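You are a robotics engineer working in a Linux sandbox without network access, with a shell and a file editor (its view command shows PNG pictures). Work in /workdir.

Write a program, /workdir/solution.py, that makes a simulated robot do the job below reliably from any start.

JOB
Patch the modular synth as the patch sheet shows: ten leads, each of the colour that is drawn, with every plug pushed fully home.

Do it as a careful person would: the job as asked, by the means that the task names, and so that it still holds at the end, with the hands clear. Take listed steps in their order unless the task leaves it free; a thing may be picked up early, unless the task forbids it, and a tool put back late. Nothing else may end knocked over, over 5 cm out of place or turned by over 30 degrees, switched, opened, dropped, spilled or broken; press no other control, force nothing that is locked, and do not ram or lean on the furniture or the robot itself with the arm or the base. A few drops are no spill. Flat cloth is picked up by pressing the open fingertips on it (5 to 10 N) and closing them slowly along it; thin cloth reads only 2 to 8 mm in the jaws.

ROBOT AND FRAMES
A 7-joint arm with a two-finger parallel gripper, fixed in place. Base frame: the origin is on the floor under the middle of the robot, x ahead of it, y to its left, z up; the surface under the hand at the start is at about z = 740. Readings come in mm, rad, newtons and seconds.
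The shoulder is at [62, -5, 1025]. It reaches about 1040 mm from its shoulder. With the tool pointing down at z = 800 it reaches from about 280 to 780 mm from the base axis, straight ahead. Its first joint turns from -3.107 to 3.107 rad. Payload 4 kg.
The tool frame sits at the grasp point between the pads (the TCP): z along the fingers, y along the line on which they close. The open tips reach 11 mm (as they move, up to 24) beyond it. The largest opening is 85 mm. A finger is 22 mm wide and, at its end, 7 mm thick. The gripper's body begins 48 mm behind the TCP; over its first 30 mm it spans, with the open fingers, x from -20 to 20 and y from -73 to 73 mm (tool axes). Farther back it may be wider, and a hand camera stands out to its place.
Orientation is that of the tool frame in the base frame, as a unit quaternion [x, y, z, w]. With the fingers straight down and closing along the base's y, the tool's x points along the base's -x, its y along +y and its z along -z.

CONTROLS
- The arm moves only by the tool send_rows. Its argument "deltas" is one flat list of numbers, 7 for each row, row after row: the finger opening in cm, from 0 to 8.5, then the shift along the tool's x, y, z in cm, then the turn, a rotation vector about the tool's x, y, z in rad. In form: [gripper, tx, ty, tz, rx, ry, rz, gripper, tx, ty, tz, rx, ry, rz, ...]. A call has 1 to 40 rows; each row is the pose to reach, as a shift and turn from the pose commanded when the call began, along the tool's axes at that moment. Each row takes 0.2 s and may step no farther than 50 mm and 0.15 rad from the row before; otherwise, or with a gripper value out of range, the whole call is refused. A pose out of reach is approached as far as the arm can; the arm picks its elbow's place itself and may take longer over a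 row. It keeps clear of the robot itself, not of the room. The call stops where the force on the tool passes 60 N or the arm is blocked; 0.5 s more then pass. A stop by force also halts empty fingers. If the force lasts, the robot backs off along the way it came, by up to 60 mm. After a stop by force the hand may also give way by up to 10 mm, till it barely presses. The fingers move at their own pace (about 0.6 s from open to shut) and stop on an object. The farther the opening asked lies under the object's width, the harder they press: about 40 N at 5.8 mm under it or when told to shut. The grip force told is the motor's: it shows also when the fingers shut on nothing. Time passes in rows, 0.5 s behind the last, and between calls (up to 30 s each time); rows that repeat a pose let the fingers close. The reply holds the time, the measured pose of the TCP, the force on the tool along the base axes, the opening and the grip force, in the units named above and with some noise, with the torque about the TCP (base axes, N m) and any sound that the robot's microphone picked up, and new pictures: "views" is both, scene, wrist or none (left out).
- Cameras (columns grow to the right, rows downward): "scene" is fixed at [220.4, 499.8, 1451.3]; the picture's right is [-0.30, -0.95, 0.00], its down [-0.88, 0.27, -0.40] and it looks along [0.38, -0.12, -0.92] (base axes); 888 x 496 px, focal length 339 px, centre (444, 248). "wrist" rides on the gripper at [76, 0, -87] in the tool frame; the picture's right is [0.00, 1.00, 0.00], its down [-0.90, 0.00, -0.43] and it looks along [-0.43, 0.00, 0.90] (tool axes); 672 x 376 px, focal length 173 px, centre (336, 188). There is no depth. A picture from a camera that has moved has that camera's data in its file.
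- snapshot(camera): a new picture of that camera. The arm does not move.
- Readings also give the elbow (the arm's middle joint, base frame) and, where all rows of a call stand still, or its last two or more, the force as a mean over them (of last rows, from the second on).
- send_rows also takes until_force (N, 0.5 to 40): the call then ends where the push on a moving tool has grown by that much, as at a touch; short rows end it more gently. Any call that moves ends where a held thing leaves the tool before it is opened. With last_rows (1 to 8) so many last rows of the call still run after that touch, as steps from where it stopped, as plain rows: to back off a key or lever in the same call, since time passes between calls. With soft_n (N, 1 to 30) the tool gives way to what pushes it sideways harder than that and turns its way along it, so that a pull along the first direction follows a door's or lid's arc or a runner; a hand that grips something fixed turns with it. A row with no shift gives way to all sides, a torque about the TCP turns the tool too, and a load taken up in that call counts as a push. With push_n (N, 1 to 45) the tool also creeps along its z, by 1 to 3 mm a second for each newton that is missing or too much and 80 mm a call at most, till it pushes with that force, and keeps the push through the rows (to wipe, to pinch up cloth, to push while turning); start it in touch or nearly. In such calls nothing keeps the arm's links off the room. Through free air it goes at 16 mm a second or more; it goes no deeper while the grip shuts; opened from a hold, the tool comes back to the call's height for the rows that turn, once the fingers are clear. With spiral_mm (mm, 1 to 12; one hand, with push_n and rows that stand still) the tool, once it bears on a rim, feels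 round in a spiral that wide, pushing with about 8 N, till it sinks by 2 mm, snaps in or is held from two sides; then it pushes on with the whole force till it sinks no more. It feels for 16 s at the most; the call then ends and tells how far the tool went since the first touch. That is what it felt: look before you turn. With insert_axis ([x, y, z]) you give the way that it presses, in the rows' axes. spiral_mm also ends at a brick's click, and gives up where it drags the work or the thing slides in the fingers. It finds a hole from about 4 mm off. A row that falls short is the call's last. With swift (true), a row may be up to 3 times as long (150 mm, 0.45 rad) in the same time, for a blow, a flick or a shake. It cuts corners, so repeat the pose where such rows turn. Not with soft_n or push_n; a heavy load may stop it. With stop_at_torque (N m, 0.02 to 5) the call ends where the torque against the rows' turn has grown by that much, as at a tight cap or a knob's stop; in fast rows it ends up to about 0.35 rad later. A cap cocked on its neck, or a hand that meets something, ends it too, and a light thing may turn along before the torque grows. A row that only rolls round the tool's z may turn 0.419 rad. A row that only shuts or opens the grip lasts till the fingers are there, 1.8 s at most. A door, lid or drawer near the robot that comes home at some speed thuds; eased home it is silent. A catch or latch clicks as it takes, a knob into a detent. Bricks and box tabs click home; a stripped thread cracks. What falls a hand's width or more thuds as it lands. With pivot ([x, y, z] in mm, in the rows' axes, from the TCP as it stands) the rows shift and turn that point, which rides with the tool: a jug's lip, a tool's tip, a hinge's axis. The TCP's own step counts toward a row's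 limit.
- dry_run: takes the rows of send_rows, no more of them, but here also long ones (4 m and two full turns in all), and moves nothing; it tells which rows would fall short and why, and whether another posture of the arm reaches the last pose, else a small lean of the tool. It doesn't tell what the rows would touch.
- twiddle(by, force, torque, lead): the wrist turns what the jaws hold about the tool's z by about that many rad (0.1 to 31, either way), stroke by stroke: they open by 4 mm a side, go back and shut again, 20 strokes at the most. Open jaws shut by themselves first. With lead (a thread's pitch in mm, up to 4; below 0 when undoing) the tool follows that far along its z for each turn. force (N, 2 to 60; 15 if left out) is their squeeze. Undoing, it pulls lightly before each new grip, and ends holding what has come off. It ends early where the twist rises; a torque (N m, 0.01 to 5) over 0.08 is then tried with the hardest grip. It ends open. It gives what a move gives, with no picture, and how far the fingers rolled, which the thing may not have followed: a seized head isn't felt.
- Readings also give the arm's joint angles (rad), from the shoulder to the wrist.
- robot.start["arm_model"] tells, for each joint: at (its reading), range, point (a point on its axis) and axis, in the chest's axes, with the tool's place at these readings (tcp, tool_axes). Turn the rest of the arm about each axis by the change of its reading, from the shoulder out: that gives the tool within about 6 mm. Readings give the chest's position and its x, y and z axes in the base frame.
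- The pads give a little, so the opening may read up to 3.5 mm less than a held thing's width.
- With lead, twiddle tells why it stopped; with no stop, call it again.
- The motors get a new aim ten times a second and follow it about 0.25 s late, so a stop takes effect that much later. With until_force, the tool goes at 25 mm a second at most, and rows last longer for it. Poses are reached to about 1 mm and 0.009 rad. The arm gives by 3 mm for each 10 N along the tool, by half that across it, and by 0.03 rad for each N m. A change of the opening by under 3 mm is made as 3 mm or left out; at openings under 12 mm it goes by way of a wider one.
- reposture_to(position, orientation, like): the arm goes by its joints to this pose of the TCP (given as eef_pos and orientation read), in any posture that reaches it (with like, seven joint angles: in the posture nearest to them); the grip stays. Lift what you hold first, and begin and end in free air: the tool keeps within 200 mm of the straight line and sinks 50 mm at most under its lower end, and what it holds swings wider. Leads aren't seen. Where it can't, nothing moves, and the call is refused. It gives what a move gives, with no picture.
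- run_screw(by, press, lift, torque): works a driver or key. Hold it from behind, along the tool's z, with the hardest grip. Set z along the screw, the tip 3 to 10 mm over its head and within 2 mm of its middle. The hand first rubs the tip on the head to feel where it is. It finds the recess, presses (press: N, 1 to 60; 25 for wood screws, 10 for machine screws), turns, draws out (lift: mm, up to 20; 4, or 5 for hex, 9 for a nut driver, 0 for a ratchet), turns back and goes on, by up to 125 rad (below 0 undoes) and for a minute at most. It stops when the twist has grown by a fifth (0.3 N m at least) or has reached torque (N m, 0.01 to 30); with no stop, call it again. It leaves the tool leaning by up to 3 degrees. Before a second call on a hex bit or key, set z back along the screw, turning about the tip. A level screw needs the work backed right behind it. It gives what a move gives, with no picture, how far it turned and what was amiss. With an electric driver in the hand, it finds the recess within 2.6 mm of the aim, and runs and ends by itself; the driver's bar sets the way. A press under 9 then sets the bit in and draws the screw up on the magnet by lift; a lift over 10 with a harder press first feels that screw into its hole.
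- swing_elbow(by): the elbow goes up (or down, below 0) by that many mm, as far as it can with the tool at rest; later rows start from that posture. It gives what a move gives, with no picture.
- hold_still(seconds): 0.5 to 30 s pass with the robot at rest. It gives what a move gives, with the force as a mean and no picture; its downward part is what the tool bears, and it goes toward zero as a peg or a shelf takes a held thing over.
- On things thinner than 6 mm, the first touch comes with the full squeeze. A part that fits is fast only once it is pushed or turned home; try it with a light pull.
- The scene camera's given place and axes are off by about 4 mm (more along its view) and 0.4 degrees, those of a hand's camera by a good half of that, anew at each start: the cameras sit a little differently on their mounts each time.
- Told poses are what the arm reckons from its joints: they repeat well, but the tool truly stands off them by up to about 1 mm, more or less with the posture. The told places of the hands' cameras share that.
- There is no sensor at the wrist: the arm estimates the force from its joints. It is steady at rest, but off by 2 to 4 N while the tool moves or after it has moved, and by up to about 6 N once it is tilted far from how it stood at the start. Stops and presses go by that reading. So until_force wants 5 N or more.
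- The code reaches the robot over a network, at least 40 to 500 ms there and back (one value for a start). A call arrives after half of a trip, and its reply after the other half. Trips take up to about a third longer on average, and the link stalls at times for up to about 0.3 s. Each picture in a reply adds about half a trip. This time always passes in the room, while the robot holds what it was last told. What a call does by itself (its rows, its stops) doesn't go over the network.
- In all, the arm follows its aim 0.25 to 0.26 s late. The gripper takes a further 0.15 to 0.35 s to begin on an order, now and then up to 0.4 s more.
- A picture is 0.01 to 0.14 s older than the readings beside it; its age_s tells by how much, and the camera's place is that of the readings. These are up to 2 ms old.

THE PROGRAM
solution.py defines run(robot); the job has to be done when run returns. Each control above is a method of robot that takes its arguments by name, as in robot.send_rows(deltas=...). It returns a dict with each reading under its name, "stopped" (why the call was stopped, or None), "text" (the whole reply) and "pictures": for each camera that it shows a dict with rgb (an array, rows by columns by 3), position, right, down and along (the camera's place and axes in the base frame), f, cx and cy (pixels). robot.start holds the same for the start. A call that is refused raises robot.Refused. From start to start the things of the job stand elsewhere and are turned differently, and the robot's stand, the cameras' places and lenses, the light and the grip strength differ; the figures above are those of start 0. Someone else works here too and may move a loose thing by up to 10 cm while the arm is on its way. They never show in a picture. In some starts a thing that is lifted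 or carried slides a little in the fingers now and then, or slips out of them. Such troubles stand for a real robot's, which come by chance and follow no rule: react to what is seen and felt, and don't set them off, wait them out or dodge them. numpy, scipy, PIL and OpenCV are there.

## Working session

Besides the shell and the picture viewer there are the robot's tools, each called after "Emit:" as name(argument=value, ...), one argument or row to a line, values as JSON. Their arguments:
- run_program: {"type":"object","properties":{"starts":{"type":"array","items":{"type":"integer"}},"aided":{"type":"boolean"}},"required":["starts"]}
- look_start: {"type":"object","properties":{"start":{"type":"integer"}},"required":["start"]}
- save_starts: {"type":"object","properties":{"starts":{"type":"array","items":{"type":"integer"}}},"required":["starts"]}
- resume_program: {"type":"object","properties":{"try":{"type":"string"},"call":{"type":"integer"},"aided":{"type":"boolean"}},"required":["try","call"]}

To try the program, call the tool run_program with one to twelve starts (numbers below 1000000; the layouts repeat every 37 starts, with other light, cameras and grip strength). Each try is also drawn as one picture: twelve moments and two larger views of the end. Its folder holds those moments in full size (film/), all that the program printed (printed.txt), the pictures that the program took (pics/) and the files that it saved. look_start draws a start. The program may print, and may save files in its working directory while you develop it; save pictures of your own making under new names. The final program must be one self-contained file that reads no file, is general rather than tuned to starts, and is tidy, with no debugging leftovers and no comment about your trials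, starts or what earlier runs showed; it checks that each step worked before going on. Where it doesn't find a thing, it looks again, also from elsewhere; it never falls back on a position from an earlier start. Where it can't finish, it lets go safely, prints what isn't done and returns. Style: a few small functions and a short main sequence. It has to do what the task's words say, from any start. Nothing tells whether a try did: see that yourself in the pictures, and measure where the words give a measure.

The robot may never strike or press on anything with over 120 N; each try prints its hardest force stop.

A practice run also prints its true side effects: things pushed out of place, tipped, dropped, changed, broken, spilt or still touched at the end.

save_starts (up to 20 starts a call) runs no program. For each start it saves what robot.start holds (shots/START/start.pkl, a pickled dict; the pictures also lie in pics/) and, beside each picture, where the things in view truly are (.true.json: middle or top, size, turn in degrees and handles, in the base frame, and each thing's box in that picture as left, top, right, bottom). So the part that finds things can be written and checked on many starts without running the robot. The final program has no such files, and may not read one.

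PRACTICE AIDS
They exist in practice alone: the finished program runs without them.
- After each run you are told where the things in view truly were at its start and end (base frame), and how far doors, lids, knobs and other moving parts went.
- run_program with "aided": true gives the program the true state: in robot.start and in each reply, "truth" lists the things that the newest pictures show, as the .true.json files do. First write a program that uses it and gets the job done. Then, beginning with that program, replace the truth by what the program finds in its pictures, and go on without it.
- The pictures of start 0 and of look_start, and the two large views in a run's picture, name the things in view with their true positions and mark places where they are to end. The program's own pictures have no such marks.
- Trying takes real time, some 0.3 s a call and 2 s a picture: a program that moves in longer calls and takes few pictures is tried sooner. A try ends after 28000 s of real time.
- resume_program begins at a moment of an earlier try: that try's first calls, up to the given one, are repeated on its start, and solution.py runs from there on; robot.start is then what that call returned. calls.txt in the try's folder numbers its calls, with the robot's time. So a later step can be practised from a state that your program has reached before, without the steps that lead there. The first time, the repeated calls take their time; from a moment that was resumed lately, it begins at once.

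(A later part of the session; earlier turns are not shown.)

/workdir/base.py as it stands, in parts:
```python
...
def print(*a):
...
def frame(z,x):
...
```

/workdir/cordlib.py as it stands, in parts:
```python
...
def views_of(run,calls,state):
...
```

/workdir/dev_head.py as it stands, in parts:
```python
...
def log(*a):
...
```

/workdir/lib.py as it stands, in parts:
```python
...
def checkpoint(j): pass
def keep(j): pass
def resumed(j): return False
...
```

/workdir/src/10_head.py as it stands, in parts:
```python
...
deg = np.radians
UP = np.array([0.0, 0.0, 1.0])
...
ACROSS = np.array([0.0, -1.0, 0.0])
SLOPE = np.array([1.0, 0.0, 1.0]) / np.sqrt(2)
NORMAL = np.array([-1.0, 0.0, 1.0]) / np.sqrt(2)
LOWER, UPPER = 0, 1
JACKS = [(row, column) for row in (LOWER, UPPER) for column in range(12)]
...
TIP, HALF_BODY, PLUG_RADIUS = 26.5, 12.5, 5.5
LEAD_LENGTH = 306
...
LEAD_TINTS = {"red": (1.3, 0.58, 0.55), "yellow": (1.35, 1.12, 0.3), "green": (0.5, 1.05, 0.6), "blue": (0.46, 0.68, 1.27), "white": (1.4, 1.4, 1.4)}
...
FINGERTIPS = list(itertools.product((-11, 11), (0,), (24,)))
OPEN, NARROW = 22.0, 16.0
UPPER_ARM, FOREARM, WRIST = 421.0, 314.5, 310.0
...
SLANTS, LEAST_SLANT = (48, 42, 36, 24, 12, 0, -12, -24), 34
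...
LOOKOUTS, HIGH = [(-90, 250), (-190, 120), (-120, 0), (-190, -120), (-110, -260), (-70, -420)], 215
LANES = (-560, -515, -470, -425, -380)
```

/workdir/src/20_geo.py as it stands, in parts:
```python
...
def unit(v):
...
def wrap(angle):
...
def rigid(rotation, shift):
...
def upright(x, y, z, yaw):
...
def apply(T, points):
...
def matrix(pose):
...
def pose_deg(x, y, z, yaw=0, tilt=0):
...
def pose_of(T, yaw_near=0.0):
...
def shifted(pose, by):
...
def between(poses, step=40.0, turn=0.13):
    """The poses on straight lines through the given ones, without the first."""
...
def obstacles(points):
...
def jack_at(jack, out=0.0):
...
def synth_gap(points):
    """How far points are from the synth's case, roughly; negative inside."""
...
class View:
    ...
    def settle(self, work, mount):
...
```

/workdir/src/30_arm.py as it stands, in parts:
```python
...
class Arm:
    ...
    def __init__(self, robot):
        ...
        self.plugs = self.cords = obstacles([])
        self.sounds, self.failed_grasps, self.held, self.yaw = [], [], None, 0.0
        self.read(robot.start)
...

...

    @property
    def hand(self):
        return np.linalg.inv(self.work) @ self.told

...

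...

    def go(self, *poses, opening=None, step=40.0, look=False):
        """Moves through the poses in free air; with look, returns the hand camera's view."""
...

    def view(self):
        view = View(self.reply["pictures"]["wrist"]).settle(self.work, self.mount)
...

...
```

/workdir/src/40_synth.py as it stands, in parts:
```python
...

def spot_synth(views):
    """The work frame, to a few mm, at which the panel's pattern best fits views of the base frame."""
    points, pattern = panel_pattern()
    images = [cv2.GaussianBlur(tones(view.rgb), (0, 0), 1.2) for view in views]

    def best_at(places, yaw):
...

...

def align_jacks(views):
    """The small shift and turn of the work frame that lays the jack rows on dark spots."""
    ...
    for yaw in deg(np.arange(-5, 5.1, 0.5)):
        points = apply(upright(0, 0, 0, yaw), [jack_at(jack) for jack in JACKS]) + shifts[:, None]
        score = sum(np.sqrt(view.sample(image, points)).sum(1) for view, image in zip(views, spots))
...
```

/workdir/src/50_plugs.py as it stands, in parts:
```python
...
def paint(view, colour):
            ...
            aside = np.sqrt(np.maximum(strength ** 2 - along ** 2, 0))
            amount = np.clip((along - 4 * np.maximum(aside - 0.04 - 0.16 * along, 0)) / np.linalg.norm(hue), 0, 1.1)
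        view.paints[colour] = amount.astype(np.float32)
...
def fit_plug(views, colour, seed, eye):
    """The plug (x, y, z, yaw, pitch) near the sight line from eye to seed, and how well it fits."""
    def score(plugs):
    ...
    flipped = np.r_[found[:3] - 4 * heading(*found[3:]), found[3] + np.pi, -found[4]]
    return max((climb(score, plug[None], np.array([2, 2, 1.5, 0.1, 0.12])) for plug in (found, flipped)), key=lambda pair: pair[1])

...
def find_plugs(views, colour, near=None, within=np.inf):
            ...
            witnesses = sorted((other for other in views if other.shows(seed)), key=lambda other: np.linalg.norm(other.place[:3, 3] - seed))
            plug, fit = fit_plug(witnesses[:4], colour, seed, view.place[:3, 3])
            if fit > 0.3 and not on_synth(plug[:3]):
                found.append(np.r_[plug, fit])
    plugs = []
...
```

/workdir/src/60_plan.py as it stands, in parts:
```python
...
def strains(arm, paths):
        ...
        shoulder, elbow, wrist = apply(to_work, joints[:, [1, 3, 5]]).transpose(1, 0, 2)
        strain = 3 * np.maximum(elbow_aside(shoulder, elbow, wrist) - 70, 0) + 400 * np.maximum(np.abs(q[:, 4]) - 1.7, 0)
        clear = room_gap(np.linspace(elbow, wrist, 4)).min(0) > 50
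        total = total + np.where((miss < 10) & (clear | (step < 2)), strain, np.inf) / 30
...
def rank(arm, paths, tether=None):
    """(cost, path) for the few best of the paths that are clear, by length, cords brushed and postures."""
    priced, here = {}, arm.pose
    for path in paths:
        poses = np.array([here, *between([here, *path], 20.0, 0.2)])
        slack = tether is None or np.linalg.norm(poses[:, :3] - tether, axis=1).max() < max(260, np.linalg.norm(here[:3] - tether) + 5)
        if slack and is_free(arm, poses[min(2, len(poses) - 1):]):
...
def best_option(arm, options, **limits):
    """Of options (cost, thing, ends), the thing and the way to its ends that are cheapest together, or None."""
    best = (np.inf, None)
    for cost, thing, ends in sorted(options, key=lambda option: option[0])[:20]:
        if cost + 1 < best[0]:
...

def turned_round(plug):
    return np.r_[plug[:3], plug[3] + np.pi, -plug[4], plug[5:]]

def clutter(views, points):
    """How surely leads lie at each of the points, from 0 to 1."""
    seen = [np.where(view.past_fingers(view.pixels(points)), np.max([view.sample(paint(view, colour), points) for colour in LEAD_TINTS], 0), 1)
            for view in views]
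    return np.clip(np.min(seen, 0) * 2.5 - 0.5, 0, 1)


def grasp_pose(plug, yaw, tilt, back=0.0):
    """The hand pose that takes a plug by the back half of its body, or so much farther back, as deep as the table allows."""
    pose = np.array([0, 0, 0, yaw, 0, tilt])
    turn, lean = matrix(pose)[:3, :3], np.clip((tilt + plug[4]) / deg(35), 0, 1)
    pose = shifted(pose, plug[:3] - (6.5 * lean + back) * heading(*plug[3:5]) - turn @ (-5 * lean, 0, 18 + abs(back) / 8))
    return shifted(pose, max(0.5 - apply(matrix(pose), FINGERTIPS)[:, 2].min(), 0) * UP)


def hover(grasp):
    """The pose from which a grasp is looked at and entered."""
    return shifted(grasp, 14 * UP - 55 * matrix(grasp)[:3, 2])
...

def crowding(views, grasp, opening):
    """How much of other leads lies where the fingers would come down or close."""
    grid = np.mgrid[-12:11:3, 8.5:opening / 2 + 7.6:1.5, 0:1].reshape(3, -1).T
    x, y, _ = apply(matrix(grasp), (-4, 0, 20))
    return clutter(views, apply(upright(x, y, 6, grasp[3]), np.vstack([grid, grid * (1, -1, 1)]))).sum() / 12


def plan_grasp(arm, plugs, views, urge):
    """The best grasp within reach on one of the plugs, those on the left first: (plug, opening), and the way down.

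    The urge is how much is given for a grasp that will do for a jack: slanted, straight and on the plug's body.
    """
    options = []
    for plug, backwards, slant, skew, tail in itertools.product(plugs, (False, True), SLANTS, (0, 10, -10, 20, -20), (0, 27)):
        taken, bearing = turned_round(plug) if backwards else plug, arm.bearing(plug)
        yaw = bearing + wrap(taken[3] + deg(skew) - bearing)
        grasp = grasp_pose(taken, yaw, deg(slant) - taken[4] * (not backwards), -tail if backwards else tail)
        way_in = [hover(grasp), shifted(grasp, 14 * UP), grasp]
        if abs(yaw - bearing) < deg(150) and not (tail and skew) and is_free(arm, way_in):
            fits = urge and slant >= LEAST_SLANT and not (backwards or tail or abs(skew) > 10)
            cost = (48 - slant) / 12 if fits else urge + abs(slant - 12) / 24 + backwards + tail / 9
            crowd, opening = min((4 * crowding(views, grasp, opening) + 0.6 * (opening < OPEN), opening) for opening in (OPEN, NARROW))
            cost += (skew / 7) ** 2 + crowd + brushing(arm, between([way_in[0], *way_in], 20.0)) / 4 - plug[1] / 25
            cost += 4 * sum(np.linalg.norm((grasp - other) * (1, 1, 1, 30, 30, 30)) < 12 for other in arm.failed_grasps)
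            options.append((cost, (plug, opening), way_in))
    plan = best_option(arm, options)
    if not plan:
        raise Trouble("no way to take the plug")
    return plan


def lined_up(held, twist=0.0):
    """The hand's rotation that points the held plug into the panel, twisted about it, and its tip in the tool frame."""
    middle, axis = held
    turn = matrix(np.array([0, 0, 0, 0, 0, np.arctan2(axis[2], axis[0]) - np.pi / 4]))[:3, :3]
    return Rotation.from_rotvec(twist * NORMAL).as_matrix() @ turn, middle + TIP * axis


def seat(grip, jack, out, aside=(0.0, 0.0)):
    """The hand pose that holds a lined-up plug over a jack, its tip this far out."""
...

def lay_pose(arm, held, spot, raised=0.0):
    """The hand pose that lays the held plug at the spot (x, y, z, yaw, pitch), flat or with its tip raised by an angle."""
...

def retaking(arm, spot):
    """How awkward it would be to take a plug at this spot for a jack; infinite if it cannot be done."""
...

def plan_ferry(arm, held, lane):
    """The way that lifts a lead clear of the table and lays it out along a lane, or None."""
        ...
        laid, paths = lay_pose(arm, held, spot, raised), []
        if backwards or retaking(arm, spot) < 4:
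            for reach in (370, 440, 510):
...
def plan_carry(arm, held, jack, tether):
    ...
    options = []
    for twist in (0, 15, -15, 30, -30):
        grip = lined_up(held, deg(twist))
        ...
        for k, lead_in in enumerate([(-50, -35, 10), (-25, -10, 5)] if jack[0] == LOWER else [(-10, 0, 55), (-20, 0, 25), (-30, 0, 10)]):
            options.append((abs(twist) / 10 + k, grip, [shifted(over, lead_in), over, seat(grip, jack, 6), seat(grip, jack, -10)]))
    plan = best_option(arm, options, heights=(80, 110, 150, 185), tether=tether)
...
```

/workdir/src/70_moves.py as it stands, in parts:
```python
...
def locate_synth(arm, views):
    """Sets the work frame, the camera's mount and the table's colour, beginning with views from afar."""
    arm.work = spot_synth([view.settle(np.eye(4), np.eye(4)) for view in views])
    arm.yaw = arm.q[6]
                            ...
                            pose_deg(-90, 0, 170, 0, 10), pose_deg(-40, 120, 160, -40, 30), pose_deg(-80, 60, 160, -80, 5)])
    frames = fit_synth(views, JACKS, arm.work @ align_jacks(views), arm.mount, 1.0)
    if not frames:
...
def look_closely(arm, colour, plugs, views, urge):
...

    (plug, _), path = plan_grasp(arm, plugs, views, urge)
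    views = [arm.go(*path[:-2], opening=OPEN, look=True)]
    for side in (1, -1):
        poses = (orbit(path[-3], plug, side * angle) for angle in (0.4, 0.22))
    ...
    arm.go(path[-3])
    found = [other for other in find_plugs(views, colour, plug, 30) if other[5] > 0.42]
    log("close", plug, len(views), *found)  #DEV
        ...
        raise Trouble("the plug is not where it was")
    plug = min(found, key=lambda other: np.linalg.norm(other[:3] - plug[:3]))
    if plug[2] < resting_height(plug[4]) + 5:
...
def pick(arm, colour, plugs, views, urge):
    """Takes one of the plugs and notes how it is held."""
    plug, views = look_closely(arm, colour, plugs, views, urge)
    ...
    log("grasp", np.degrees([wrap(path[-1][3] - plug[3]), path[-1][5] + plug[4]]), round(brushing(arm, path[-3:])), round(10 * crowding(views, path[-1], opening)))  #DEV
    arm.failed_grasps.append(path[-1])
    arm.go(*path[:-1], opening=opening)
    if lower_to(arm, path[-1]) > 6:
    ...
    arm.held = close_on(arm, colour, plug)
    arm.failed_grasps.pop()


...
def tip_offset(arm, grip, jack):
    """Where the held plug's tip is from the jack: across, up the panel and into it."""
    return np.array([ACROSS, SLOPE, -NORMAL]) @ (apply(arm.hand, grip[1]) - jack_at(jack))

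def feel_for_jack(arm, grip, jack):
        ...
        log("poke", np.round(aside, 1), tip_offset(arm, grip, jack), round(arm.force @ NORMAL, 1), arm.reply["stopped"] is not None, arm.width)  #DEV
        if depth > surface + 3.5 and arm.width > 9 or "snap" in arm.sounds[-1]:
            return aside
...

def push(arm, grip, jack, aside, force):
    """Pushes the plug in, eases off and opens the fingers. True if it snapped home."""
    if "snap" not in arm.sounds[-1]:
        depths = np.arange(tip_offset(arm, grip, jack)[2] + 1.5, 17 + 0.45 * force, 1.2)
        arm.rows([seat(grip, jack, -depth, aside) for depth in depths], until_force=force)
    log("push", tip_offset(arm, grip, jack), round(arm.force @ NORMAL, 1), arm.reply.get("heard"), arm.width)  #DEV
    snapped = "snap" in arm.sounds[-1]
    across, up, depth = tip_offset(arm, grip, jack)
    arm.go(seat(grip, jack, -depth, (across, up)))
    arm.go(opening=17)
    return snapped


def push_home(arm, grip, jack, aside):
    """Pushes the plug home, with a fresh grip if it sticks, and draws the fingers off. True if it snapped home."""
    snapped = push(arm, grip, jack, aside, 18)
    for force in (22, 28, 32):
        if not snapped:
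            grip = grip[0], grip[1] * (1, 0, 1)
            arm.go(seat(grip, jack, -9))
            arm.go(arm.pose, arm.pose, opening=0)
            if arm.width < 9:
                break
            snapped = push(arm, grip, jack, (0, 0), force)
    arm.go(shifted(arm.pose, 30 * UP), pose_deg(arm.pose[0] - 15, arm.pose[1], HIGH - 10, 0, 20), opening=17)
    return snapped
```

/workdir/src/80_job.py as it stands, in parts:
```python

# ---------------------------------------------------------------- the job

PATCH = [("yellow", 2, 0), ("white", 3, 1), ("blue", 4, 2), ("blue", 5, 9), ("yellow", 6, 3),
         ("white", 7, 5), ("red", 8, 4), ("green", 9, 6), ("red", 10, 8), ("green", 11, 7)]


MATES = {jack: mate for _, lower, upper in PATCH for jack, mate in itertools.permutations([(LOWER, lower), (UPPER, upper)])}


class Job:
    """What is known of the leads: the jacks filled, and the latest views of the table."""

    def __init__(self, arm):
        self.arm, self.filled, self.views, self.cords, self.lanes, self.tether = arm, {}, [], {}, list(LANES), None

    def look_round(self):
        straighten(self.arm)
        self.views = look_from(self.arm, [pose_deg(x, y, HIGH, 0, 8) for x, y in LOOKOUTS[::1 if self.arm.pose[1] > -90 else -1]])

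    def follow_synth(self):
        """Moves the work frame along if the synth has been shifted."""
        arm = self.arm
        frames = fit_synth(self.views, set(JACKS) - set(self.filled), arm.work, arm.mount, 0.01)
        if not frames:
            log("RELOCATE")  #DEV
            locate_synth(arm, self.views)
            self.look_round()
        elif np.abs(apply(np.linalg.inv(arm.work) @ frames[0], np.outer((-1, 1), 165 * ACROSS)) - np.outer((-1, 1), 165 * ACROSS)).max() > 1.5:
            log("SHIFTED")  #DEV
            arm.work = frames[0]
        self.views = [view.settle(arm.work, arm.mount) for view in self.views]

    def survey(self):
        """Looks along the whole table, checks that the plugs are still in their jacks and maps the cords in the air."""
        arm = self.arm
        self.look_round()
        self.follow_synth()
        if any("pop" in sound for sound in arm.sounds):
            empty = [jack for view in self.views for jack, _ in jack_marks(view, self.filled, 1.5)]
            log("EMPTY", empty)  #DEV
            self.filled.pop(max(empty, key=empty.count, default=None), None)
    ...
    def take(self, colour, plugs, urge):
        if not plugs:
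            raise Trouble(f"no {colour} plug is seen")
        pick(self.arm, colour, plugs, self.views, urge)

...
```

View /workdir/v/a.png

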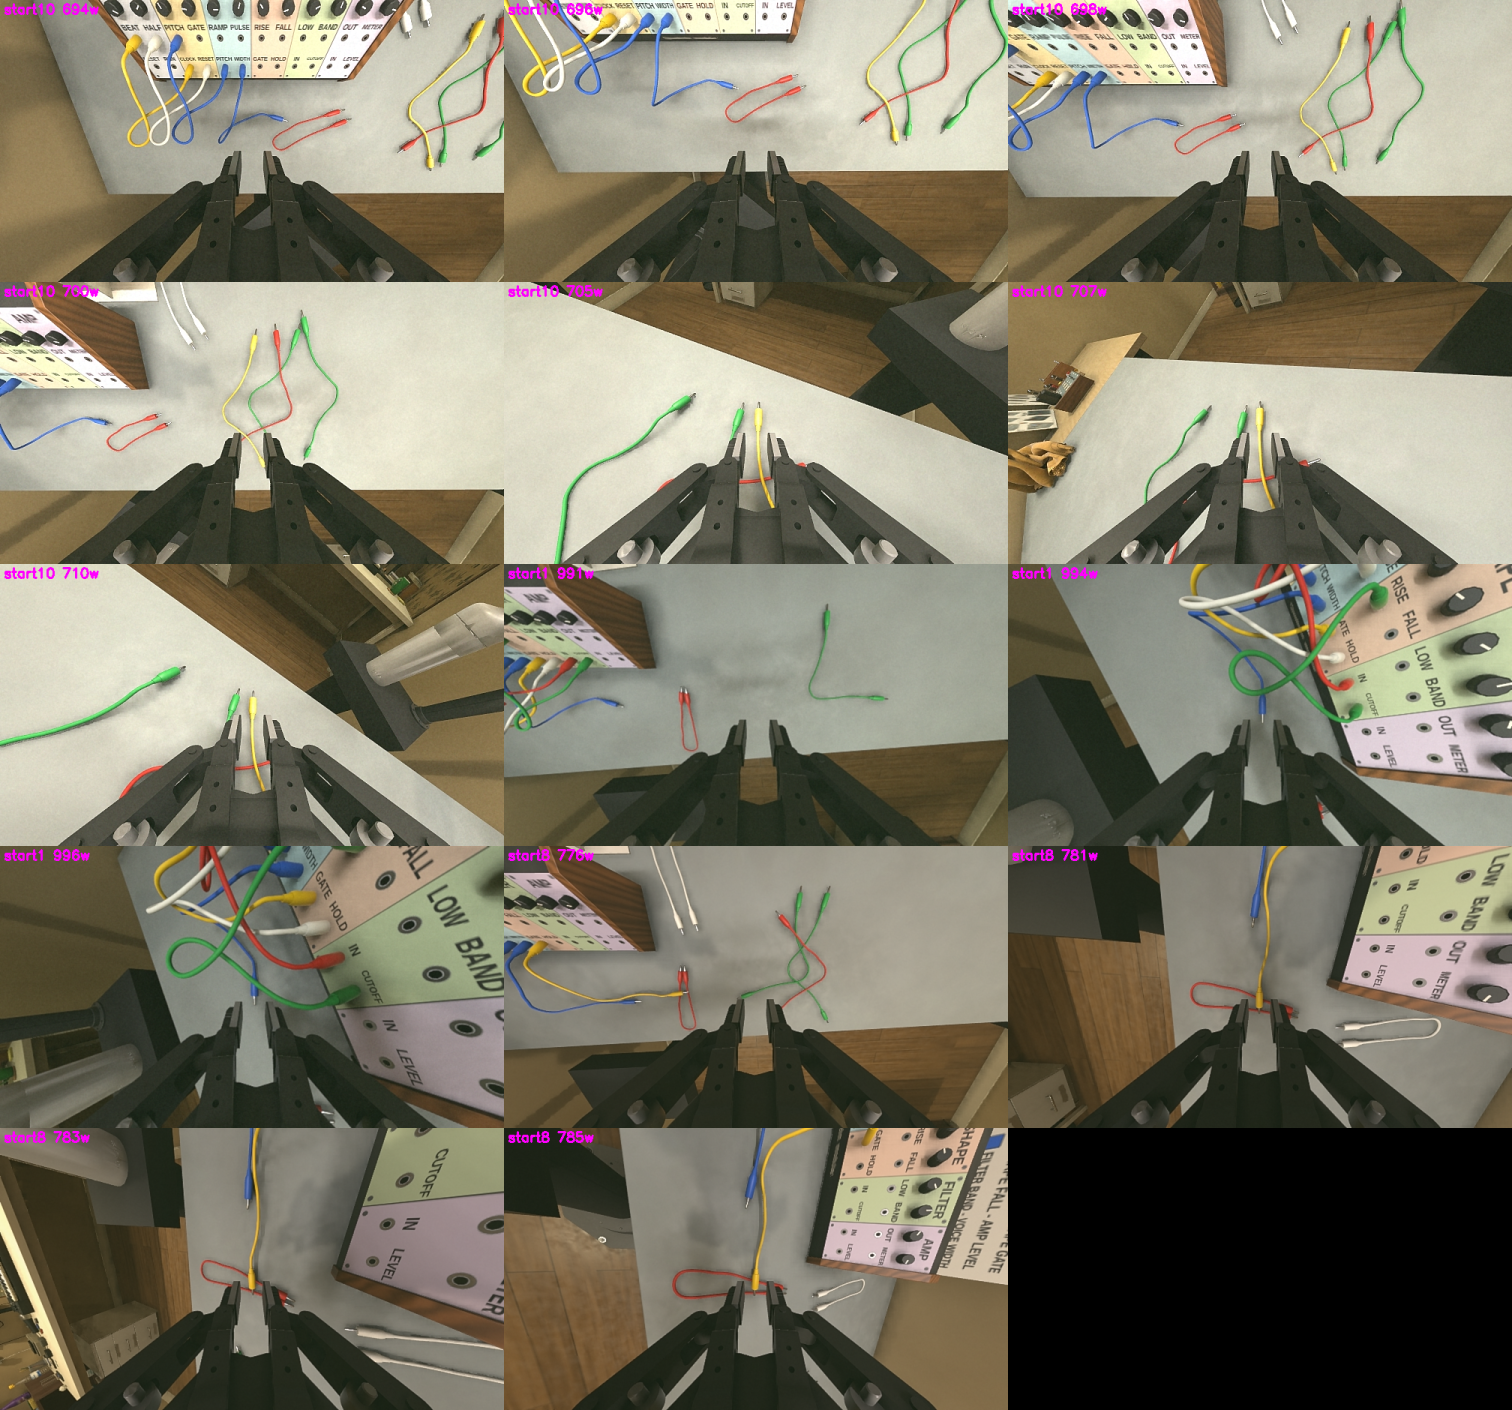

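```bash
cd /workdir; cat sub.py; grep -h " held " runs/01[5-8]*/dbg.txt | awk '{w=$NF; if (w<9) print}' | head; python3 - <<'E'
from cordlib import *
V=views_of('018_start10',[694,700,705,707,710],'runs/018_start10/state_700.pkl')
for v in V:
    for p,c in (((-203.8,-446,6),'yellow'),((70.4,-423.6,6),'yellow')):
        p=np.array(p,float); print(v.grey,v.sample(v.rgb,p[None]),v.sample(v.rgb,p[None]+(0,25,-6)),v.sample(paint(v,c),p[None]),end=' | ')
    print()
print(fit_plug(V[2:],'yellow',np.array([-203.8,-446,6]),V[2].place[:3,3]))
print(find_plugs(V[:2],'white'))
V=views_of('018_start1',[994,996],'runs/018_start1/state_991.pkl'); print(fit_plug(V,'blue',np.array([-100.3,-64.8,7.9]),V[0].place[:3,3]))
V=views_of('018_start8',[781,783,785],'runs/018_start8/state_776.pkl'); print(fit_plug(V,'yellow',np.array([-119.4,-227.3,12.2]),V[0].place[:3,3]))
E
```

```text
def sub(f,a,b,cnt=1):
    import glob
    f=glob.glob(f'/workdir/src/{f}*')[0]
    s=open(f).read(); assert a in s,(f,a); open(f,'w').write(s.replace(a,b,cnt))
def cut(f,a,b,new):
    import glob
    f=glob.glob(f'/workdir/src/{f}*')[0]
    s=open(f).read(); i=s.index(a); j=s.index(b,i) if b else len(s); open(f,'w').write(s[:i]+new+s[j:])
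[205 295s 308r] held [ 0.45 -0.5   0.01] 0.68 5.9
[749 1097s 1181r] held [-0.35 -0.03 -0.  ] 0.77 5.9
[282 434s 438r] held [14.11  1.07  0.02] 0.53 5.1
[1127 2066s 2074r] held [ 0.77 -0.1  -0.01] 0.88 5.9
[889 1277s 1499r] held [ 0.45 -1.28 -0.02] 0.77 2.8
[214 301s 305r] held [ 0.07 -0.25  0.  ] 0.61 5.9
[645 1129s 1151r] held [ 5.86  0.54 -0.01] 0.16 5.5
[967 1701s 1847r] held [0.39 0.92 0.01] 0.8 5.9
[193. 192. 172.] [[252 232  83]] [[209 210 187]] [0.75] | [193. 192. 172.] [[223 180  38]] [[202 200 184]] [1.01] | 
[193. 192. 172.] [[255 255 152]] [[227 222 201]] [0.38] | [193. 192. 172.] [[253 255 125]] [[219 216 197]] [0.52] | 
[193. 192. 172.] [[254 255 182]] [[237 233 212]] [0.22] | [193. 192. 172.] [[0 0 0]] [[0 0 0]] [0.] | 
[193. 192. 172.] [[255 253 143]] [[225 222 202]] [0.41] | [193. 192. 172.] [[0 0 0]] [[0 0 0]] [0.] | 
[193. 192. 172.] [[255 255 157]] [[113 110  96]] [0.35] | [193. 192. 172.] [[0 0 0]] [[0 0 0]] [0.] | 
(array([-204.89, -446.2 ,    6.64,   -2.72,   -0.03]), np.float64(0.40596212288287276))
[array([  99.44, -318.13,    7.19,   -2.58,   -0.16,    0.68]), array([  81.85, -289.62,    9.38,   -2.6 ,    0.08,    0.64]), array([ 144.88, -233.22,   10.26,   -1.2 ,    0.33,    0.57]), array([-93.24, 189.37,   6.28,  -0.23,  -0.06,   0.52]), array([-289.02, -222.72,    8.91,   -1.89,    0.28,    0.48]), array([-117.86,  227.05,    6.63,    2.42,    0.05,    0.48]), array([ 147.78, -194.68,    7.79,    1.31,   -0.06,    0.44]), array([-41.28, 204.86,   5.56,   0.29,  -0.01,   0.43])]
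(array([-100.61,  -66.56,    6.2 ,   -1.94,   -0.04]), np.float64(0.5472463709302837))
(array([-119.59, -227.67,   11.75,   -1.44,    0.14]), np.float64(0.654813254160379))
```

```bash
cd /workdir; cp -r src src_v2; python3 - <<'E'
from sub import *
# --- arm: pacing and settling
cut('30','    def go(self','    def view(self)','''    def paced(self, poses, step):
        """Rows through the poses that turn no joint fast, since that would swing the elbow out."""
        rows, q = [self.pose], self.q[None]
        for pose in between([self.pose, *poses], step) or [self.pose]:
            before, q = q, self.joints.towards(q, self.work @ matrix(pose[None]))[0]
            rows.extend(np.linspace(rows[-1], pose, int(np.abs(q - before).max() / 0.18) + 2)[1:])
        return rows[1:]

    def go(self, *poses, opening=None, step=40.0, look=False):
        """Moves through the poses in free air; with look, comes to rest and returns the hand camera's view."""
        if opening is not None:
            self.opening, self.held = opening, None
        path = self.paced(poses, step)
        while path:
            self.raise_elbow(110)
            rows, path = path[:12], path[12:]
            shoot = look and not path
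            if not self.rows(rows + rows[-1:] * 2 * shoot, shoot):
                log(self.reply["text"].split("elbow")[1][:200].replace("\\n", " "))  #DEV
                raise Trouble(f"the move fell short ({self.reply['stopped']})")
        return self.view() if look else None

''')
sub('30','self.sounds, self.failed_grasps, self.held, self.yaw = [], [], None, 0.0','self.sounds, self.shunned, self.held, self.yaw = [], [], None, 0.0')
# --- colours in glare
sub('50','''            amount = np.clip((along - 4 * np.maximum(aside - 0.04 - 0.16 * along, 0)) / np.linalg.norm(hue), 0, 1.1)''','''            glare = 1 + np.clip((np.median(view.rgb, 2) - 235) / 20, 0, 1)
            amount = np.clip((along - 4 * np.maximum(aside - 0.04 - 0.16 * along, 0)) * glare / np.linalg.norm(hue), 0, 1.1)''')
sub('50','''    """The plug (x, y, z, yaw, pitch) near the sight line from eye to seed, and how well it fits."""''','''    """The plug near the sight line from eye to seed: (x, y, z, yaw, pitch, how well it fits)."""''')
sub('50','''    return max((climb(score, plug[None], np.array([2, 2, 1.5, 0.1, 0.12])) for plug in (found, flipped)), key=lambda pair: pair[1])''',
'''    return max((np.hstack(climb(score, plug[None], np.array([2, 2, 1.5, 0.1, 0.12]))) for plug in (found, flipped)), key=lambda plug: plug[5])''')
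sub('50','''            plug, fit = fit_plug(witnesses[:4], colour, seed, view.place[:3, 3])
            if fit > 0.3 and not on_synth(plug[:3]):
                found.append(np.r_[plug, fit])''','''            plug = fit_plug(witnesses[:4], colour, seed, view.place[:3, 3])
            if plug[5] > 0.3 and not on_synth(plug[:3]):
                found.append(plug)''')
open('src/55_cords.py','a').write('''

def stretches(cord):
    """Fairly level places on the last part of a cord, in the form of plugs that fit by zero."""
    ways = unit(cord[2:] - cord[:-2])
    places = np.column_stack([cord[1:-1], np.arctan2(ways[:, 1], ways[:, 0]), -np.arcsin(ways[:, 2]), np.zeros(len(ways))])
    return [place for place in places[-20:-6:3] if abs(place[4]) < deg(50)]


def refit_stretch(views, colour, stretch):
    """A stretch of cord, corrected by closer views."""
    def score(places):
        points = places[:, None, :3] + heading(*places[:, 3:].T)[:, None] * np.arange(-12, 13, 4)[:, None]
        seen = np.mean([view.sample(strands(view, colour), points)[..., 0] for view in views], (0, 2))
        return seen - 0.0005 * ((places - stretch[:5]) ** 2).sum(1)

    place, fit = climb(score, stretch[None, :5], np.array([4, 4, 4, 0.15, 0.15]))
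    log("stretch", stretch, place, round(fit, 2))  #DEV
    if fit < 0.3:
        raise Trouble("the cord is not where it was")
    return np.r_[place, 0]
''')
# --- planning
sub('10','OPEN, NARROW = 22.0, 16.0','NARROW, OPEN, WIDE = 16.0, 22.0, 28.0')
sub('60','''400 * np.maximum(np.abs(q[:, 4]) - 1.7, 0)
        clear = room_gap(np.linspace(elbow, wrist, 4)).min(0) > 50''','''400 * np.maximum(np.abs(q[:, [4, 6]]) - (1.7, 2.8), 0).sum(1)
        clear = room_gap(np.linspace(elbow, wrist, 4)).min(0) > 60''')
sub('60','''np.linalg.norm(poses[:, :3] - tether, axis=1).max() < max(260, np.linalg.norm(here[:3] - tether) + 5)''','''np.linalg.norm(poses[:, :3] - tether[:3], axis=1).max() < max(tether[3] + 10, np.linalg.norm(here[:3] - tether[:3]) + 5)''')
sub('60','''    """(cost, path) for the few best of the paths that are clear, by length, cords brushed and postures."""''','''    """(cost, path) for the few best of the paths that are clear, by length, cords brushed and postures.

    A tether is (x, y, z, length): where the held lead's other end is fixed, and how far the hand may go from there.
    """''')
cut('60','def clutter(','def hover(','''def clutter(views, points):
    """How surely leads lie at each of the points, from 0 to 1; far more on the synth."""
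    seen = [np.where(view.past_fingers(view.pixels(points)), np.max([view.sample(paint(view, colour), points) for colour in LEAD_TINTS], 0), 1)
            for view in views]
    return np.clip(np.min(seen, 0) * 2.5 - 0.5, 0, 1) + 9 * (synth_gap(points) < 1)


def grasp_pose(plug, yaw, tilt, back=0.0):
    """The hand pose that takes a plug by the back half of its body, or so much farther back, as deep as the table allows."""
    pose = np.array([0, 0, 0, yaw, 0, tilt])
    turn, lean = matrix(pose)[:3, :3], np.clip((tilt + plug[4]) / deg(35), 0, 1)
    depth = 18 + abs(back) / 8 if plug[5] else 12
    pose = shifted(pose, plug[:3] - (6.5 * lean + back) * heading(*plug[3:5]) - turn @ (-5 * lean, 0, depth))
    return shifted(pose, max(0.5 - apply(matrix(pose), FINGERTIPS)[:, 2].min(), 0) * UP)


''')
cut('60','def crowding(','def lined_up(','''def crowding(views, grasp, opening):
    """How much of other things lies where the fingers would come down or close."""
    grid = np.mgrid[-12:11:3, 8.5:opening / 2 + 7.6:1.5, 0:1].reshape(3, -1).T
    x, y, z = apply(matrix(grasp), (-4, 0, 20))
    return clutter(views, apply(upright(x, y, max(z, 6), grasp[3]), np.vstack([grid, grid * (1, -1, 1)]))).sum() / 12


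def grasps(arm, plug, views, urge):
    """(cost, (plug, opening), way in) for the grasps on a plug or a stretch of cord that are clear.

    The urge is how much is given for a grasp that will do for a jack: slanted and on the plug's body.
    """
    bearing = arm.bearing(plug)
    for backwards, slant, skew, tail in itertools.product((False, True), SLANTS, (0, 10, -10, 20, -20, 30, -30), (0, 27)):
        taken = turned_round(plug) if backwards else plug
        yaw = bearing + wrap(taken[3] + deg(skew) - bearing)
        grasp = grasp_pose(taken, yaw, deg(slant) - taken[4] * (not backwards), -tail if backwards else tail)
        way_in = [hover(grasp), shifted(grasp, 14 * UP), grasp]
        if abs(yaw - bearing) < deg(150) and not (tail and (skew or not plug[5])) and is_free(arm, way_in):
            fits = urge and plug[5] and slant >= LEAST_SLANT and not (backwards or tail)
            cost = (48 - slant) / 12 if fits else urge + abs(slant - 12) / 24 + backwards + tail / 9 + 6 * (not plug[5])
            crowd, opening = min((4 * crowding(views, grasp, opening) + 0.6 * (opening != OPEN), opening)
                                 for opening in (NARROW, OPEN, WIDE) if opening > 15 + 0.4 * abs(skew))
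            cost += (skew / 10) ** 2 + crowd + brushing(arm, between([way_in[0], *way_in], 20.0)) / 4
            yield cost + 3 * sum(np.linalg.norm(place - plug[:3]) < 20 for place in arm.shunned), (plug, opening), way_in


def plan_grasp(arm, plugs, views, urge):
    """The best grasp within reach on one of the plugs, those on the left first: (plug, opening), and the way down."""
    plan = best_option(arm, [(cost - plug[1] / 25 * bool(plugs[-1][5]), *rest) for plug in plugs for cost, *rest in grasps(arm, plug, views, urge)])
    if not plan:
        raise Trouble("no way to take the lead")
    return plan


''')
cut('60','def seat(','def lay_pose(','''def grip_axes(grip):
    """For a lined-up plug: the way that the fingers close, the way up the panel across that, and the way in."""
    sideways = grip[0][:, 1]
    return np.array([sideways, np.cross(NORMAL, sideways), -NORMAL])


def seat(grip, jack, out, aside=(0.0, 0.0)):
    """The hand pose that holds a lined-up plug over a jack, its tip this far out."""
    turn, tip = grip
    return pose_of(rigid(turn, jack_at(jack) + (*aside, -out) @ grip_axes(grip) - turn @ tip))


''')
cut('60','def retaking(','def plan_ferry(','''def retaking(arm, spot, turns):
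    """How awkward it would be to take a plug for a jack at this spot, after one of these turns; infinite if it cannot be done."""
    poses = [pose for turn in turns for grasp in [grasp_pose(np.r_[spot, 1], spot[3] + turn, deg(48))] for pose in (grasp, hover(grasp))]
    return 1.5 * cramp(arm, poses) + brushing(arm, poses) / 8 if is_free(arm, poses) else np.inf


def plan_laying(arm, views, tether):
    """The way to a free spot at which the held plug can be laid down and then taken at a slant, even if its cord turns it back."""
    here, (ahead, left, _), options = apply(arm.hand, arm.held[0]), arm.hand[:3, :3] @ arm.held[1], []
    footprint = np.mgrid[-24:25:4, -16:17:4, 0:1].reshape(3, -1).T
    for x, y, yaw in itertools.product(range(-190, -60, 20), here[1] + np.arange(-200, 141, 20), deg(np.arange(-120, 106, 15))):
        spot = np.array([x, y, PLUG_RADIUS, yaw, 0])
        laid = lay_pose(arm, arm.held, spot)
        ends = [shifted(laid, 14 * UP), laid, hover(laid)]
        cost = np.linalg.norm(spot[:2] - here[:2]) / 80 + abs(laid[3] - arm.pose[3])
        if tether is not None:
            away = spot[:3] - tether[:3]
            slack = tether[3] - np.linalg.norm(away)
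            cost += abs(wrap(yaw - np.arctan2(away[1], away[0]))) + (slack / 30 if slack > 0 else 99)
        if cost < 12 and abs(laid[3] - arm.bearing(spot)) < deg(135) and is_free(arm, ends):
            cost += retaking(arm, spot, (0, np.clip(0.35 * wrap(np.arctan2(left, ahead) - yaw), -0.5, 0.5))) + brushing(arm, ends) / 4
            options.append((cost + 8 * clutter(views, apply(upright(x, y, 3, yaw), footprint)).mean(), spot, ends))
    plan = best_option(arm, options, heights=(50, 90, 130, 180), tether=tether)
    if not plan:
        raise Trouble("no place to lay the plug down")
    return plan[1][:-1]


''')
sub('60','retaking(arm, spot) < 4','retaking(arm, spot, (-0.15, 0.15)) < 6')
sub('60','for twist in (0, 15, -15, 30, -30):','for twist in (0, 15, -15, 30, -30, 45, -45, 60):')
sub('60','options.append((abs(twist) / 10 + k, grip, [shifted(over, lead_in), over, seat(grip, jack, 6), seat(grip, jack, -10)]))','''ends = [shifted(over, lead_in), over, seat(grip, jack, 6), seat(grip, jack, -12)]
            options += [(abs(twist) / 10 + k, grip, ends)] * bool(is_free(arm, ends))''')
# --- moves
cut('70','    found = [other for other in find_plugs','    plug = min(found','''    if not plug[5]:
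        return refit_stretch(views, colour, plug), views
    found = find_plugs(views, colour, plug, 30) + [fit_plug(views, colour, plug[:3], views[0].place[:3, 3])]
    found = [other for other in found if other[5] > min(0.42, 0.9 * plug[5])]
    log("close", plug, len(views), *found)  #DEV
    if not found:
        raise Trouble("the plug is not where it was")
''')
sub('70','''    (plug, _), path = plan_grasp(arm, plugs, views, urge)
''','''    (plug, _), path = plan_grasp(arm, plugs, views, urge)
    arm.shunned.append(plug[:3])
''')
sub('70','    arm.failed_grasps.append(path[-1])\n','')
sub('70','    arm.failed_grasps.pop()\n','    arm.shunned.pop()\n    return plug\n')
sub('70','''    """Takes one of the plugs and notes how it is held."""''','''    """Takes one of the plugs, notes how it is held and returns it; a place where that fails is shunned afterwards."""''')
sub('70','''    """Where the held plug's tip is from the jack: across, up the panel and into it."""
    return np.array([ACROSS, SLOPE, -NORMAL]) @''','''    """Where the held plug's tip is from the jack, along the grip's axes."""
    return grip_axes(grip) @''')
sub('70','''    arm.go(shifted(arm.pose, 30 * UP), pose_deg(arm.pose[0] - 15, arm.pose[1], HIGH - 10, 0, 20), opening=17)''','''    clear = shifted(arm.pose, -35 * matrix(arm.pose)[:3, 2])
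    arm.go(clear, pose_deg(clear[0] - 15, clear[1], HIGH - 10, 0, 20), opening=17)''')
E
grep -n "failed_grasps" src/*.py
```

```text
(no output)
```

```bash
cd /workdir; python3 - <<'E'
from sub import *
sub('60','''    plan = best_option(arm, [(cost - plug[1] / 25 * bool(plugs[-1][5]), *rest) for plug in plugs for cost, *rest in grasps(arm, plug, views, urge)])
''','''    left = max((plug[1] for plug in plugs if plug[5]), default=0)
    plan = best_option(arm, [(cost + bool(plug[5]) * (left - plug[1]) / 25, *rest) for plug in plugs for cost, *rest in grasps(arm, plug, views, urge)])
''')
cut('60','    best = (np.inf, None)\n','def turned_round','''    best, bounds = (np.inf, None), [cost + cramp(arm, ends) + 1 for cost, _, ends in options]
    for k in np.argsort(bounds)[:40]:
        cost, thing, ends = options[k]
        if bounds[k] < best[0]:
            ranked = [(total, path) for total, path in routes(arm, *ends, **limits)[:2] if cost + total / 300 < best[0]]
            path = first_in_reach(arm, ranked)
            best = (cost + ranked[0][0] / 300, (thing, path)) if path else best
    return best[1]


''')
sub('40','def align_jacks(views):','def align_jacks(views, jacks):')
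sub('40','[jack_at(jack) for jack in JACKS]) + shifts','[jack_at(jack) for jack in jacks]) + shifts')
sub('40','''    """The work frame, to a few mm, at which the panel's pattern best fits views of the base frame."""
    points, pattern = panel_pattern()
    images = [cv2.GaussianBlur(tones(view.rgb), (0, 0), 1.2) for view in views]
''','''    """The work frame, to a few mm, at which the panel's pattern best fits the views, or None."""
    points, pattern = panel_pattern()
    images = [cv2.GaussianBlur(tones(view.settle(np.eye(4), np.eye(4)).rgb), (0, 0), 1.2) for view in views]
''')
sub('70','spot_synth([view.settle(np.eye(4), np.eye(4)) for view in views])','spot_synth(views)')
sub('70','align_jacks(views)','align_jacks(views, JACKS)')
cut('70','def push(',None,'''def push(arm, grip, jack, aside, force):
    """Pushes the plug in, unless it has snapped home already, eases off and opens the fingers a little."""
    if not arm.heard("snap"):
        depths = np.arange(tip_offset(arm, grip, jack)[2] + 1.5, 17 + 0.45 * force, 1.2)
        arm.rows([seat(grip, jack, -depth, aside) for depth in depths], until_force=force)
    log("push", tip_offset(arm, grip, jack), round(arm.force @ NORMAL, 1), arm.reply.get("heard"), arm.width)  #DEV
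    across, up, depth = tip_offset(arm, grip, jack)
    arm.go(seat(grip, jack, -depth, (across, up)))
    arm.opening = 17
    arm.go()


def push_home(arm, grip, jack, aside):
    """Pushes the plug till it snaps home, with a fresh grip whenever it sticks."""
    for force in (18, 22, 28, 32, 32):
        push(arm, grip, jack, aside, force)
        if arm.heard("snap"):
            return
        grip, aside = (grip[0], grip[1] * (1, 0, 1)), (0, 0)
        arm.go(seat(grip, jack, -9))
        arm.opening = 0
        arm.go(arm.pose, arm.pose)
        if arm.width < 9:
            break
    raise Trouble("the plug did not snap in")


def draw_off(arm):
    """Takes the open fingers off a plug in its jack, and up over the cords."""
    clear = shifted(arm.pose, -35 * matrix(arm.pose)[:3, 2])
    arm.go(clear, pose_deg(clear[0] - 15, clear[1], HIGH - 10, 0, 20), opening=17)
''')
sub('70','or "snap" in arm.sounds[-1]:','or arm.heard("snap"):')
sub('30','''    @property
    def hand(self):''','''    def heard(self, word):
        return any(word in sound for sound in self.sounds)

    @property
    def hand(self):''')
open('src/80_job.py','w').write('''

# ---------------------------------------------------------------- the job

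PATCH = [("yellow", 2, 0), ("white", 3, 1), ("blue", 4, 2), ("blue", 5, 9), ("yellow", 6, 3),
         ("white", 7, 5), ("red", 8, 4), ("green", 9, 6), ("red", 10, 8), ("green", 11, 7)]


class Job:
    """What is known of the patch and its leads: the jacks filled, and the latest views of the table."""

    def __init__(self, arm, patch):
        self.arm, self.patch, self.lanes = arm, patch, list(LANES)
        self.colours = {jack: colour for colour, lower, upper in patch for jack in ((LOWER, lower), (UPPER, upper))}
        self.mates = {jack: mate for _, lower, upper in patch for jack, mate in itertools.permutations([(LOWER, lower), (UPPER, upper)])}
        self.filled, self.views, self.cords, self.tether = set(), [], {}, None

    def look_round(self):
        arm = self.arm
        for _ in range(3):
            straighten(arm)
            self.views = look_from(arm, [pose_deg(x, y, HIGH, 0, 8) for x, y in LOOKOUTS[::1 if arm.pose[1] > -90 else -1]])
            if self.views:
                return
            arm.go(shifted(arm.pose, 50 * UP))
        raise Trouble("the table cannot be surveyed")

    def follow_synth(self):
        """Moves the work frame along if the synth has been shifted."""
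        arm, empty = self.arm, sorted(set(JACKS) - self.filled)
        frames = fit_synth(self.views, empty, arm.work, arm.mount, 0.01)
        rough = None if frames else spot_synth(self.views)
        if rough is not None:
            log("RELOCATE")  #DEV
            rough = rough @ align_jacks([view.settle(rough, arm.mount) for view in self.views], empty)
            frames = fit_synth(self.views, empty, rough, arm.mount, 0.01)
        ends = np.outer((-1, 1), 165 * ACROSS)
        if frames and np.abs(apply(frames[0], ends) - apply(arm.work, ends)).max() > 1.5:
            log("SHIFTED", (apply(frames[0], ends) - apply(arm.work, ends)).ravel())  #DEV
            arm.work = frames[0]
        self.views = [view.settle(arm.work, arm.mount) for view in self.views]

    def survey(self):
        """Looks along the whole table, checks that the plugs are still in their jacks and maps the cords in the air."""
        arm = self.arm
        self.look_round()
        self.follow_synth()
        if arm.heard("pop"):
            empty = [jack for view in self.views for jack, _ in jack_marks(view, self.filled, 1.5)]
            log("EMPTY", empty)  #DEV
            self.filled.discard(max(empty, key=empty.count, default=None))
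        arm.sounds.clear()
        self.cords = {jack: trace_cord(self.views, self.colours[jack], jack, LEAD_LENGTH // (1 + (self.mates[jack] in self.filled)))
                      for jack in self.filled}
        arm.cords = obstacles([point for cord in self.cords.values() for point in cord])
        arm.plugs = obstacles([jack_at(jack, out) for jack in self.filled for out in (8, 22)])
        keep(self)  #DEV

    def loose(self, colour):
        """The best candidates for the plugs of a colour that are in no jack."""
        plugs = [plug for plug in find_plugs(self.views, colour) if plug[1] < 380 and -300 < plug[0] < 170]
        log("loose", colour, *[p[[0, 1, 2, 3, 5]].round(2) for p in plugs])  #DEV
        count = sum(self.colours[jack] == colour for jack in self.colours if jack not in self.filled)
        return [plug for plug in plugs[:count] if plug[5] > 0.55 * plugs[0][5]]

    def other_end(self, mate):
        """Where the lead from a filled jack can be taken: its loose plug, or else the last part of its cord."""
        own = self.cords[mate]
        self.arm.cords = obstacles([point for cord in self.cords.values() for point in (cord[:-22] if cord is own else cord)])
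        plugs = [plug for plug in self.loose(self.colours[mate]) if np.linalg.norm(plug[:3] - jack_at(mate, 30)) < LEAD_LENGTH + 15]
        log("end", own[-1])  #DEV
        return sorted(plugs, key=lambda plug: np.linalg.norm(plug[:3] - own[-1]))[:1] + stretches(own)

    def park(self, colour, plugs):
        """Carries a lead to a free lane on the right."""
        arm = self.arm
        pick(arm, colour, plugs, self.views, 0)
        for lane in self.lanes:
            path = plan_ferry(arm, arm.held, lane)
            if path:
                log("lane", lane)  #DEV
                self.lanes.remove(lane)
                return put_down(arm, path)
        raise Trouble("no way to a lane")

    def plug_in(self, jack, urge):
        """Puts a plug into the jack, or lays it down so that it can be taken as the jack needs it."""
        arm, colour, mate = self.arm, self.colours[jack], self.mates[jack]
        plug = pick(arm, colour, self.other_end(mate) if mate in self.filled else self.loose(colour), self.views, urge)
        self.tether = np.r_[jack_at(mate, 30), 250 if plug[5] else 180] if mate in self.filled else None
        middle, axis = arm.held
        if axis[0] < 0 or axis[2] < np.sin(deg(LEAST_SLANT)) or arm.width < 10 or middle[2] > 30:
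            log("regrasp", middle, arm.width)  #DEV
            return put_down(arm, plan_laying(arm, self.views, self.tether))
        grip, path = plan_carry(arm, arm.held, jack, self.tether)
        arm.go(*path, step=30)
        push_home(arm, grip, jack, feel_for_jack(arm, grip, jack))
        self.filled.add(jack)
        draw_off(arm)

    def let_go(self):
        """Gets the hand empty and clear after a step that went wrong."""
        arm = self.arm
        with contextlib.suppress(Trouble):
            if arm.held and arm.pose[2] > 50 and synth_gap(apply(arm.hand, (0, 0, 20))) < 40:
                arm.go(shifted(arm.pose, 30 * NORMAL))
            if arm.held and arm.width > 2:
                put_down(arm, plan_laying(arm, self.views, self.tether))
        with contextlib.suppress(Trouble):
            arm.go(opening=OPEN)
            arm.go(hover(arm.pose) if arm.pose[2] < 60 else arm.pose)

    def attempt(self, step, *arguments):
        """Tries a step, and then looks at what has come of it."""
        log("STEP", *((self.colours[arguments[0]], arguments[0]) if step == self.plug_in else (arguments[0], (2, len(self.lanes)))), self.arm.q); checkpoint(self)  #DEV
        try:
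            step(*arguments)
        except Trouble as trouble:
            log("TROUBLE", trouble)  #DEV
            self.let_go()
        self.survey()

    def clear_the_way(self):
        """Parks the leads that would come to lie under finished ones: the last needed first, so that it lies lowest."""
        for colour, _, _ in self.patch[::-1] * 2:
            first = min(lower for other, lower, _ in self.patch if other == colour)
            limit = jack_at((LOWER, first))[1] + (20 if first == self.patch[0][1] else -70)
            plugs = self.loose(colour) if self.lanes and not self.filled else []
            if any(plug[1] > limit for plug in plugs):
                self.arm.shunned += [plug[:3] for plug in plugs if plug[1] < LANES[-1]] * 2
                self.attempt(self.park, colour, [plug for plug in plugs if plug[1] > limit])

    def missing(self):
        """The jacks still to fill, lead by lead from the left; an upper jack waits for the lead in the jack below it."""
        turns = {jack: (max(jack[1], self.mates[jack][1] if jack[0] == UPPER else 0), jack[0], jack[1]) for jack in self.colours}
        return sorted(set(turns) - self.filled, key=turns.get)

    def fill_jacks(self):
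        urges = {jack: list(URGES) for jack in self.colours}
        while self.missing():
            jack = self.missing()[0]
            if not urges[jack]:
                raise Trouble("too many tries at one jack")
            self.attempt(self.plug_in, jack, urges[jack].pop(0))


def run(robot):
    arm = Arm(robot)
    job = Job(arm, PATCH)
    try:
        if not resumed(job):  #DEV
            locate_synth(arm, [View(picture) for picture in robot.start["pictures"].values()]); job.survey()  #DEV
        job.clear_the_way()
        job.fill_jacks()
        log("DONE")  #DEV
    except (Trouble, robot.Refused) as trouble:
        log("TROUBLE", "final", trouble)  #DEV
        job.let_go()
        print(f"Not done ({trouble}); jacks (row, column) still empty: {job.missing()}")
''')
sub('10','LANES = (','URGES = (5, 8, 12, 18, 5, 8, 12, 18)\nLANES = (')
sub('60','''    left = max(''','''    if not plugs:
        raise Trouble("no plug is seen")
    left = max(''')
E
sed -i 's/arm.go(arm.pose, arm.pose)/arm.rows([arm.pose] * 2)/' src/70_moves.py
python3 - <<'E'
import sys; sys.path.insert(0,'/workdir')
import os; os.chdir('/workdir')
from lib import *
print(Job(None,PATCH).missing())
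E
```

```text
[(0, 2), (1, 0), (0, 3), (1, 1), (0, 4), (1, 2), (0, 5), (0, 6), (1, 3), (0, 7), (1, 5), (0, 8), (1, 4), (0, 9), (1, 6), (1, 9), (0, 10), (1, 8), (0, 11), (1, 7)]
```

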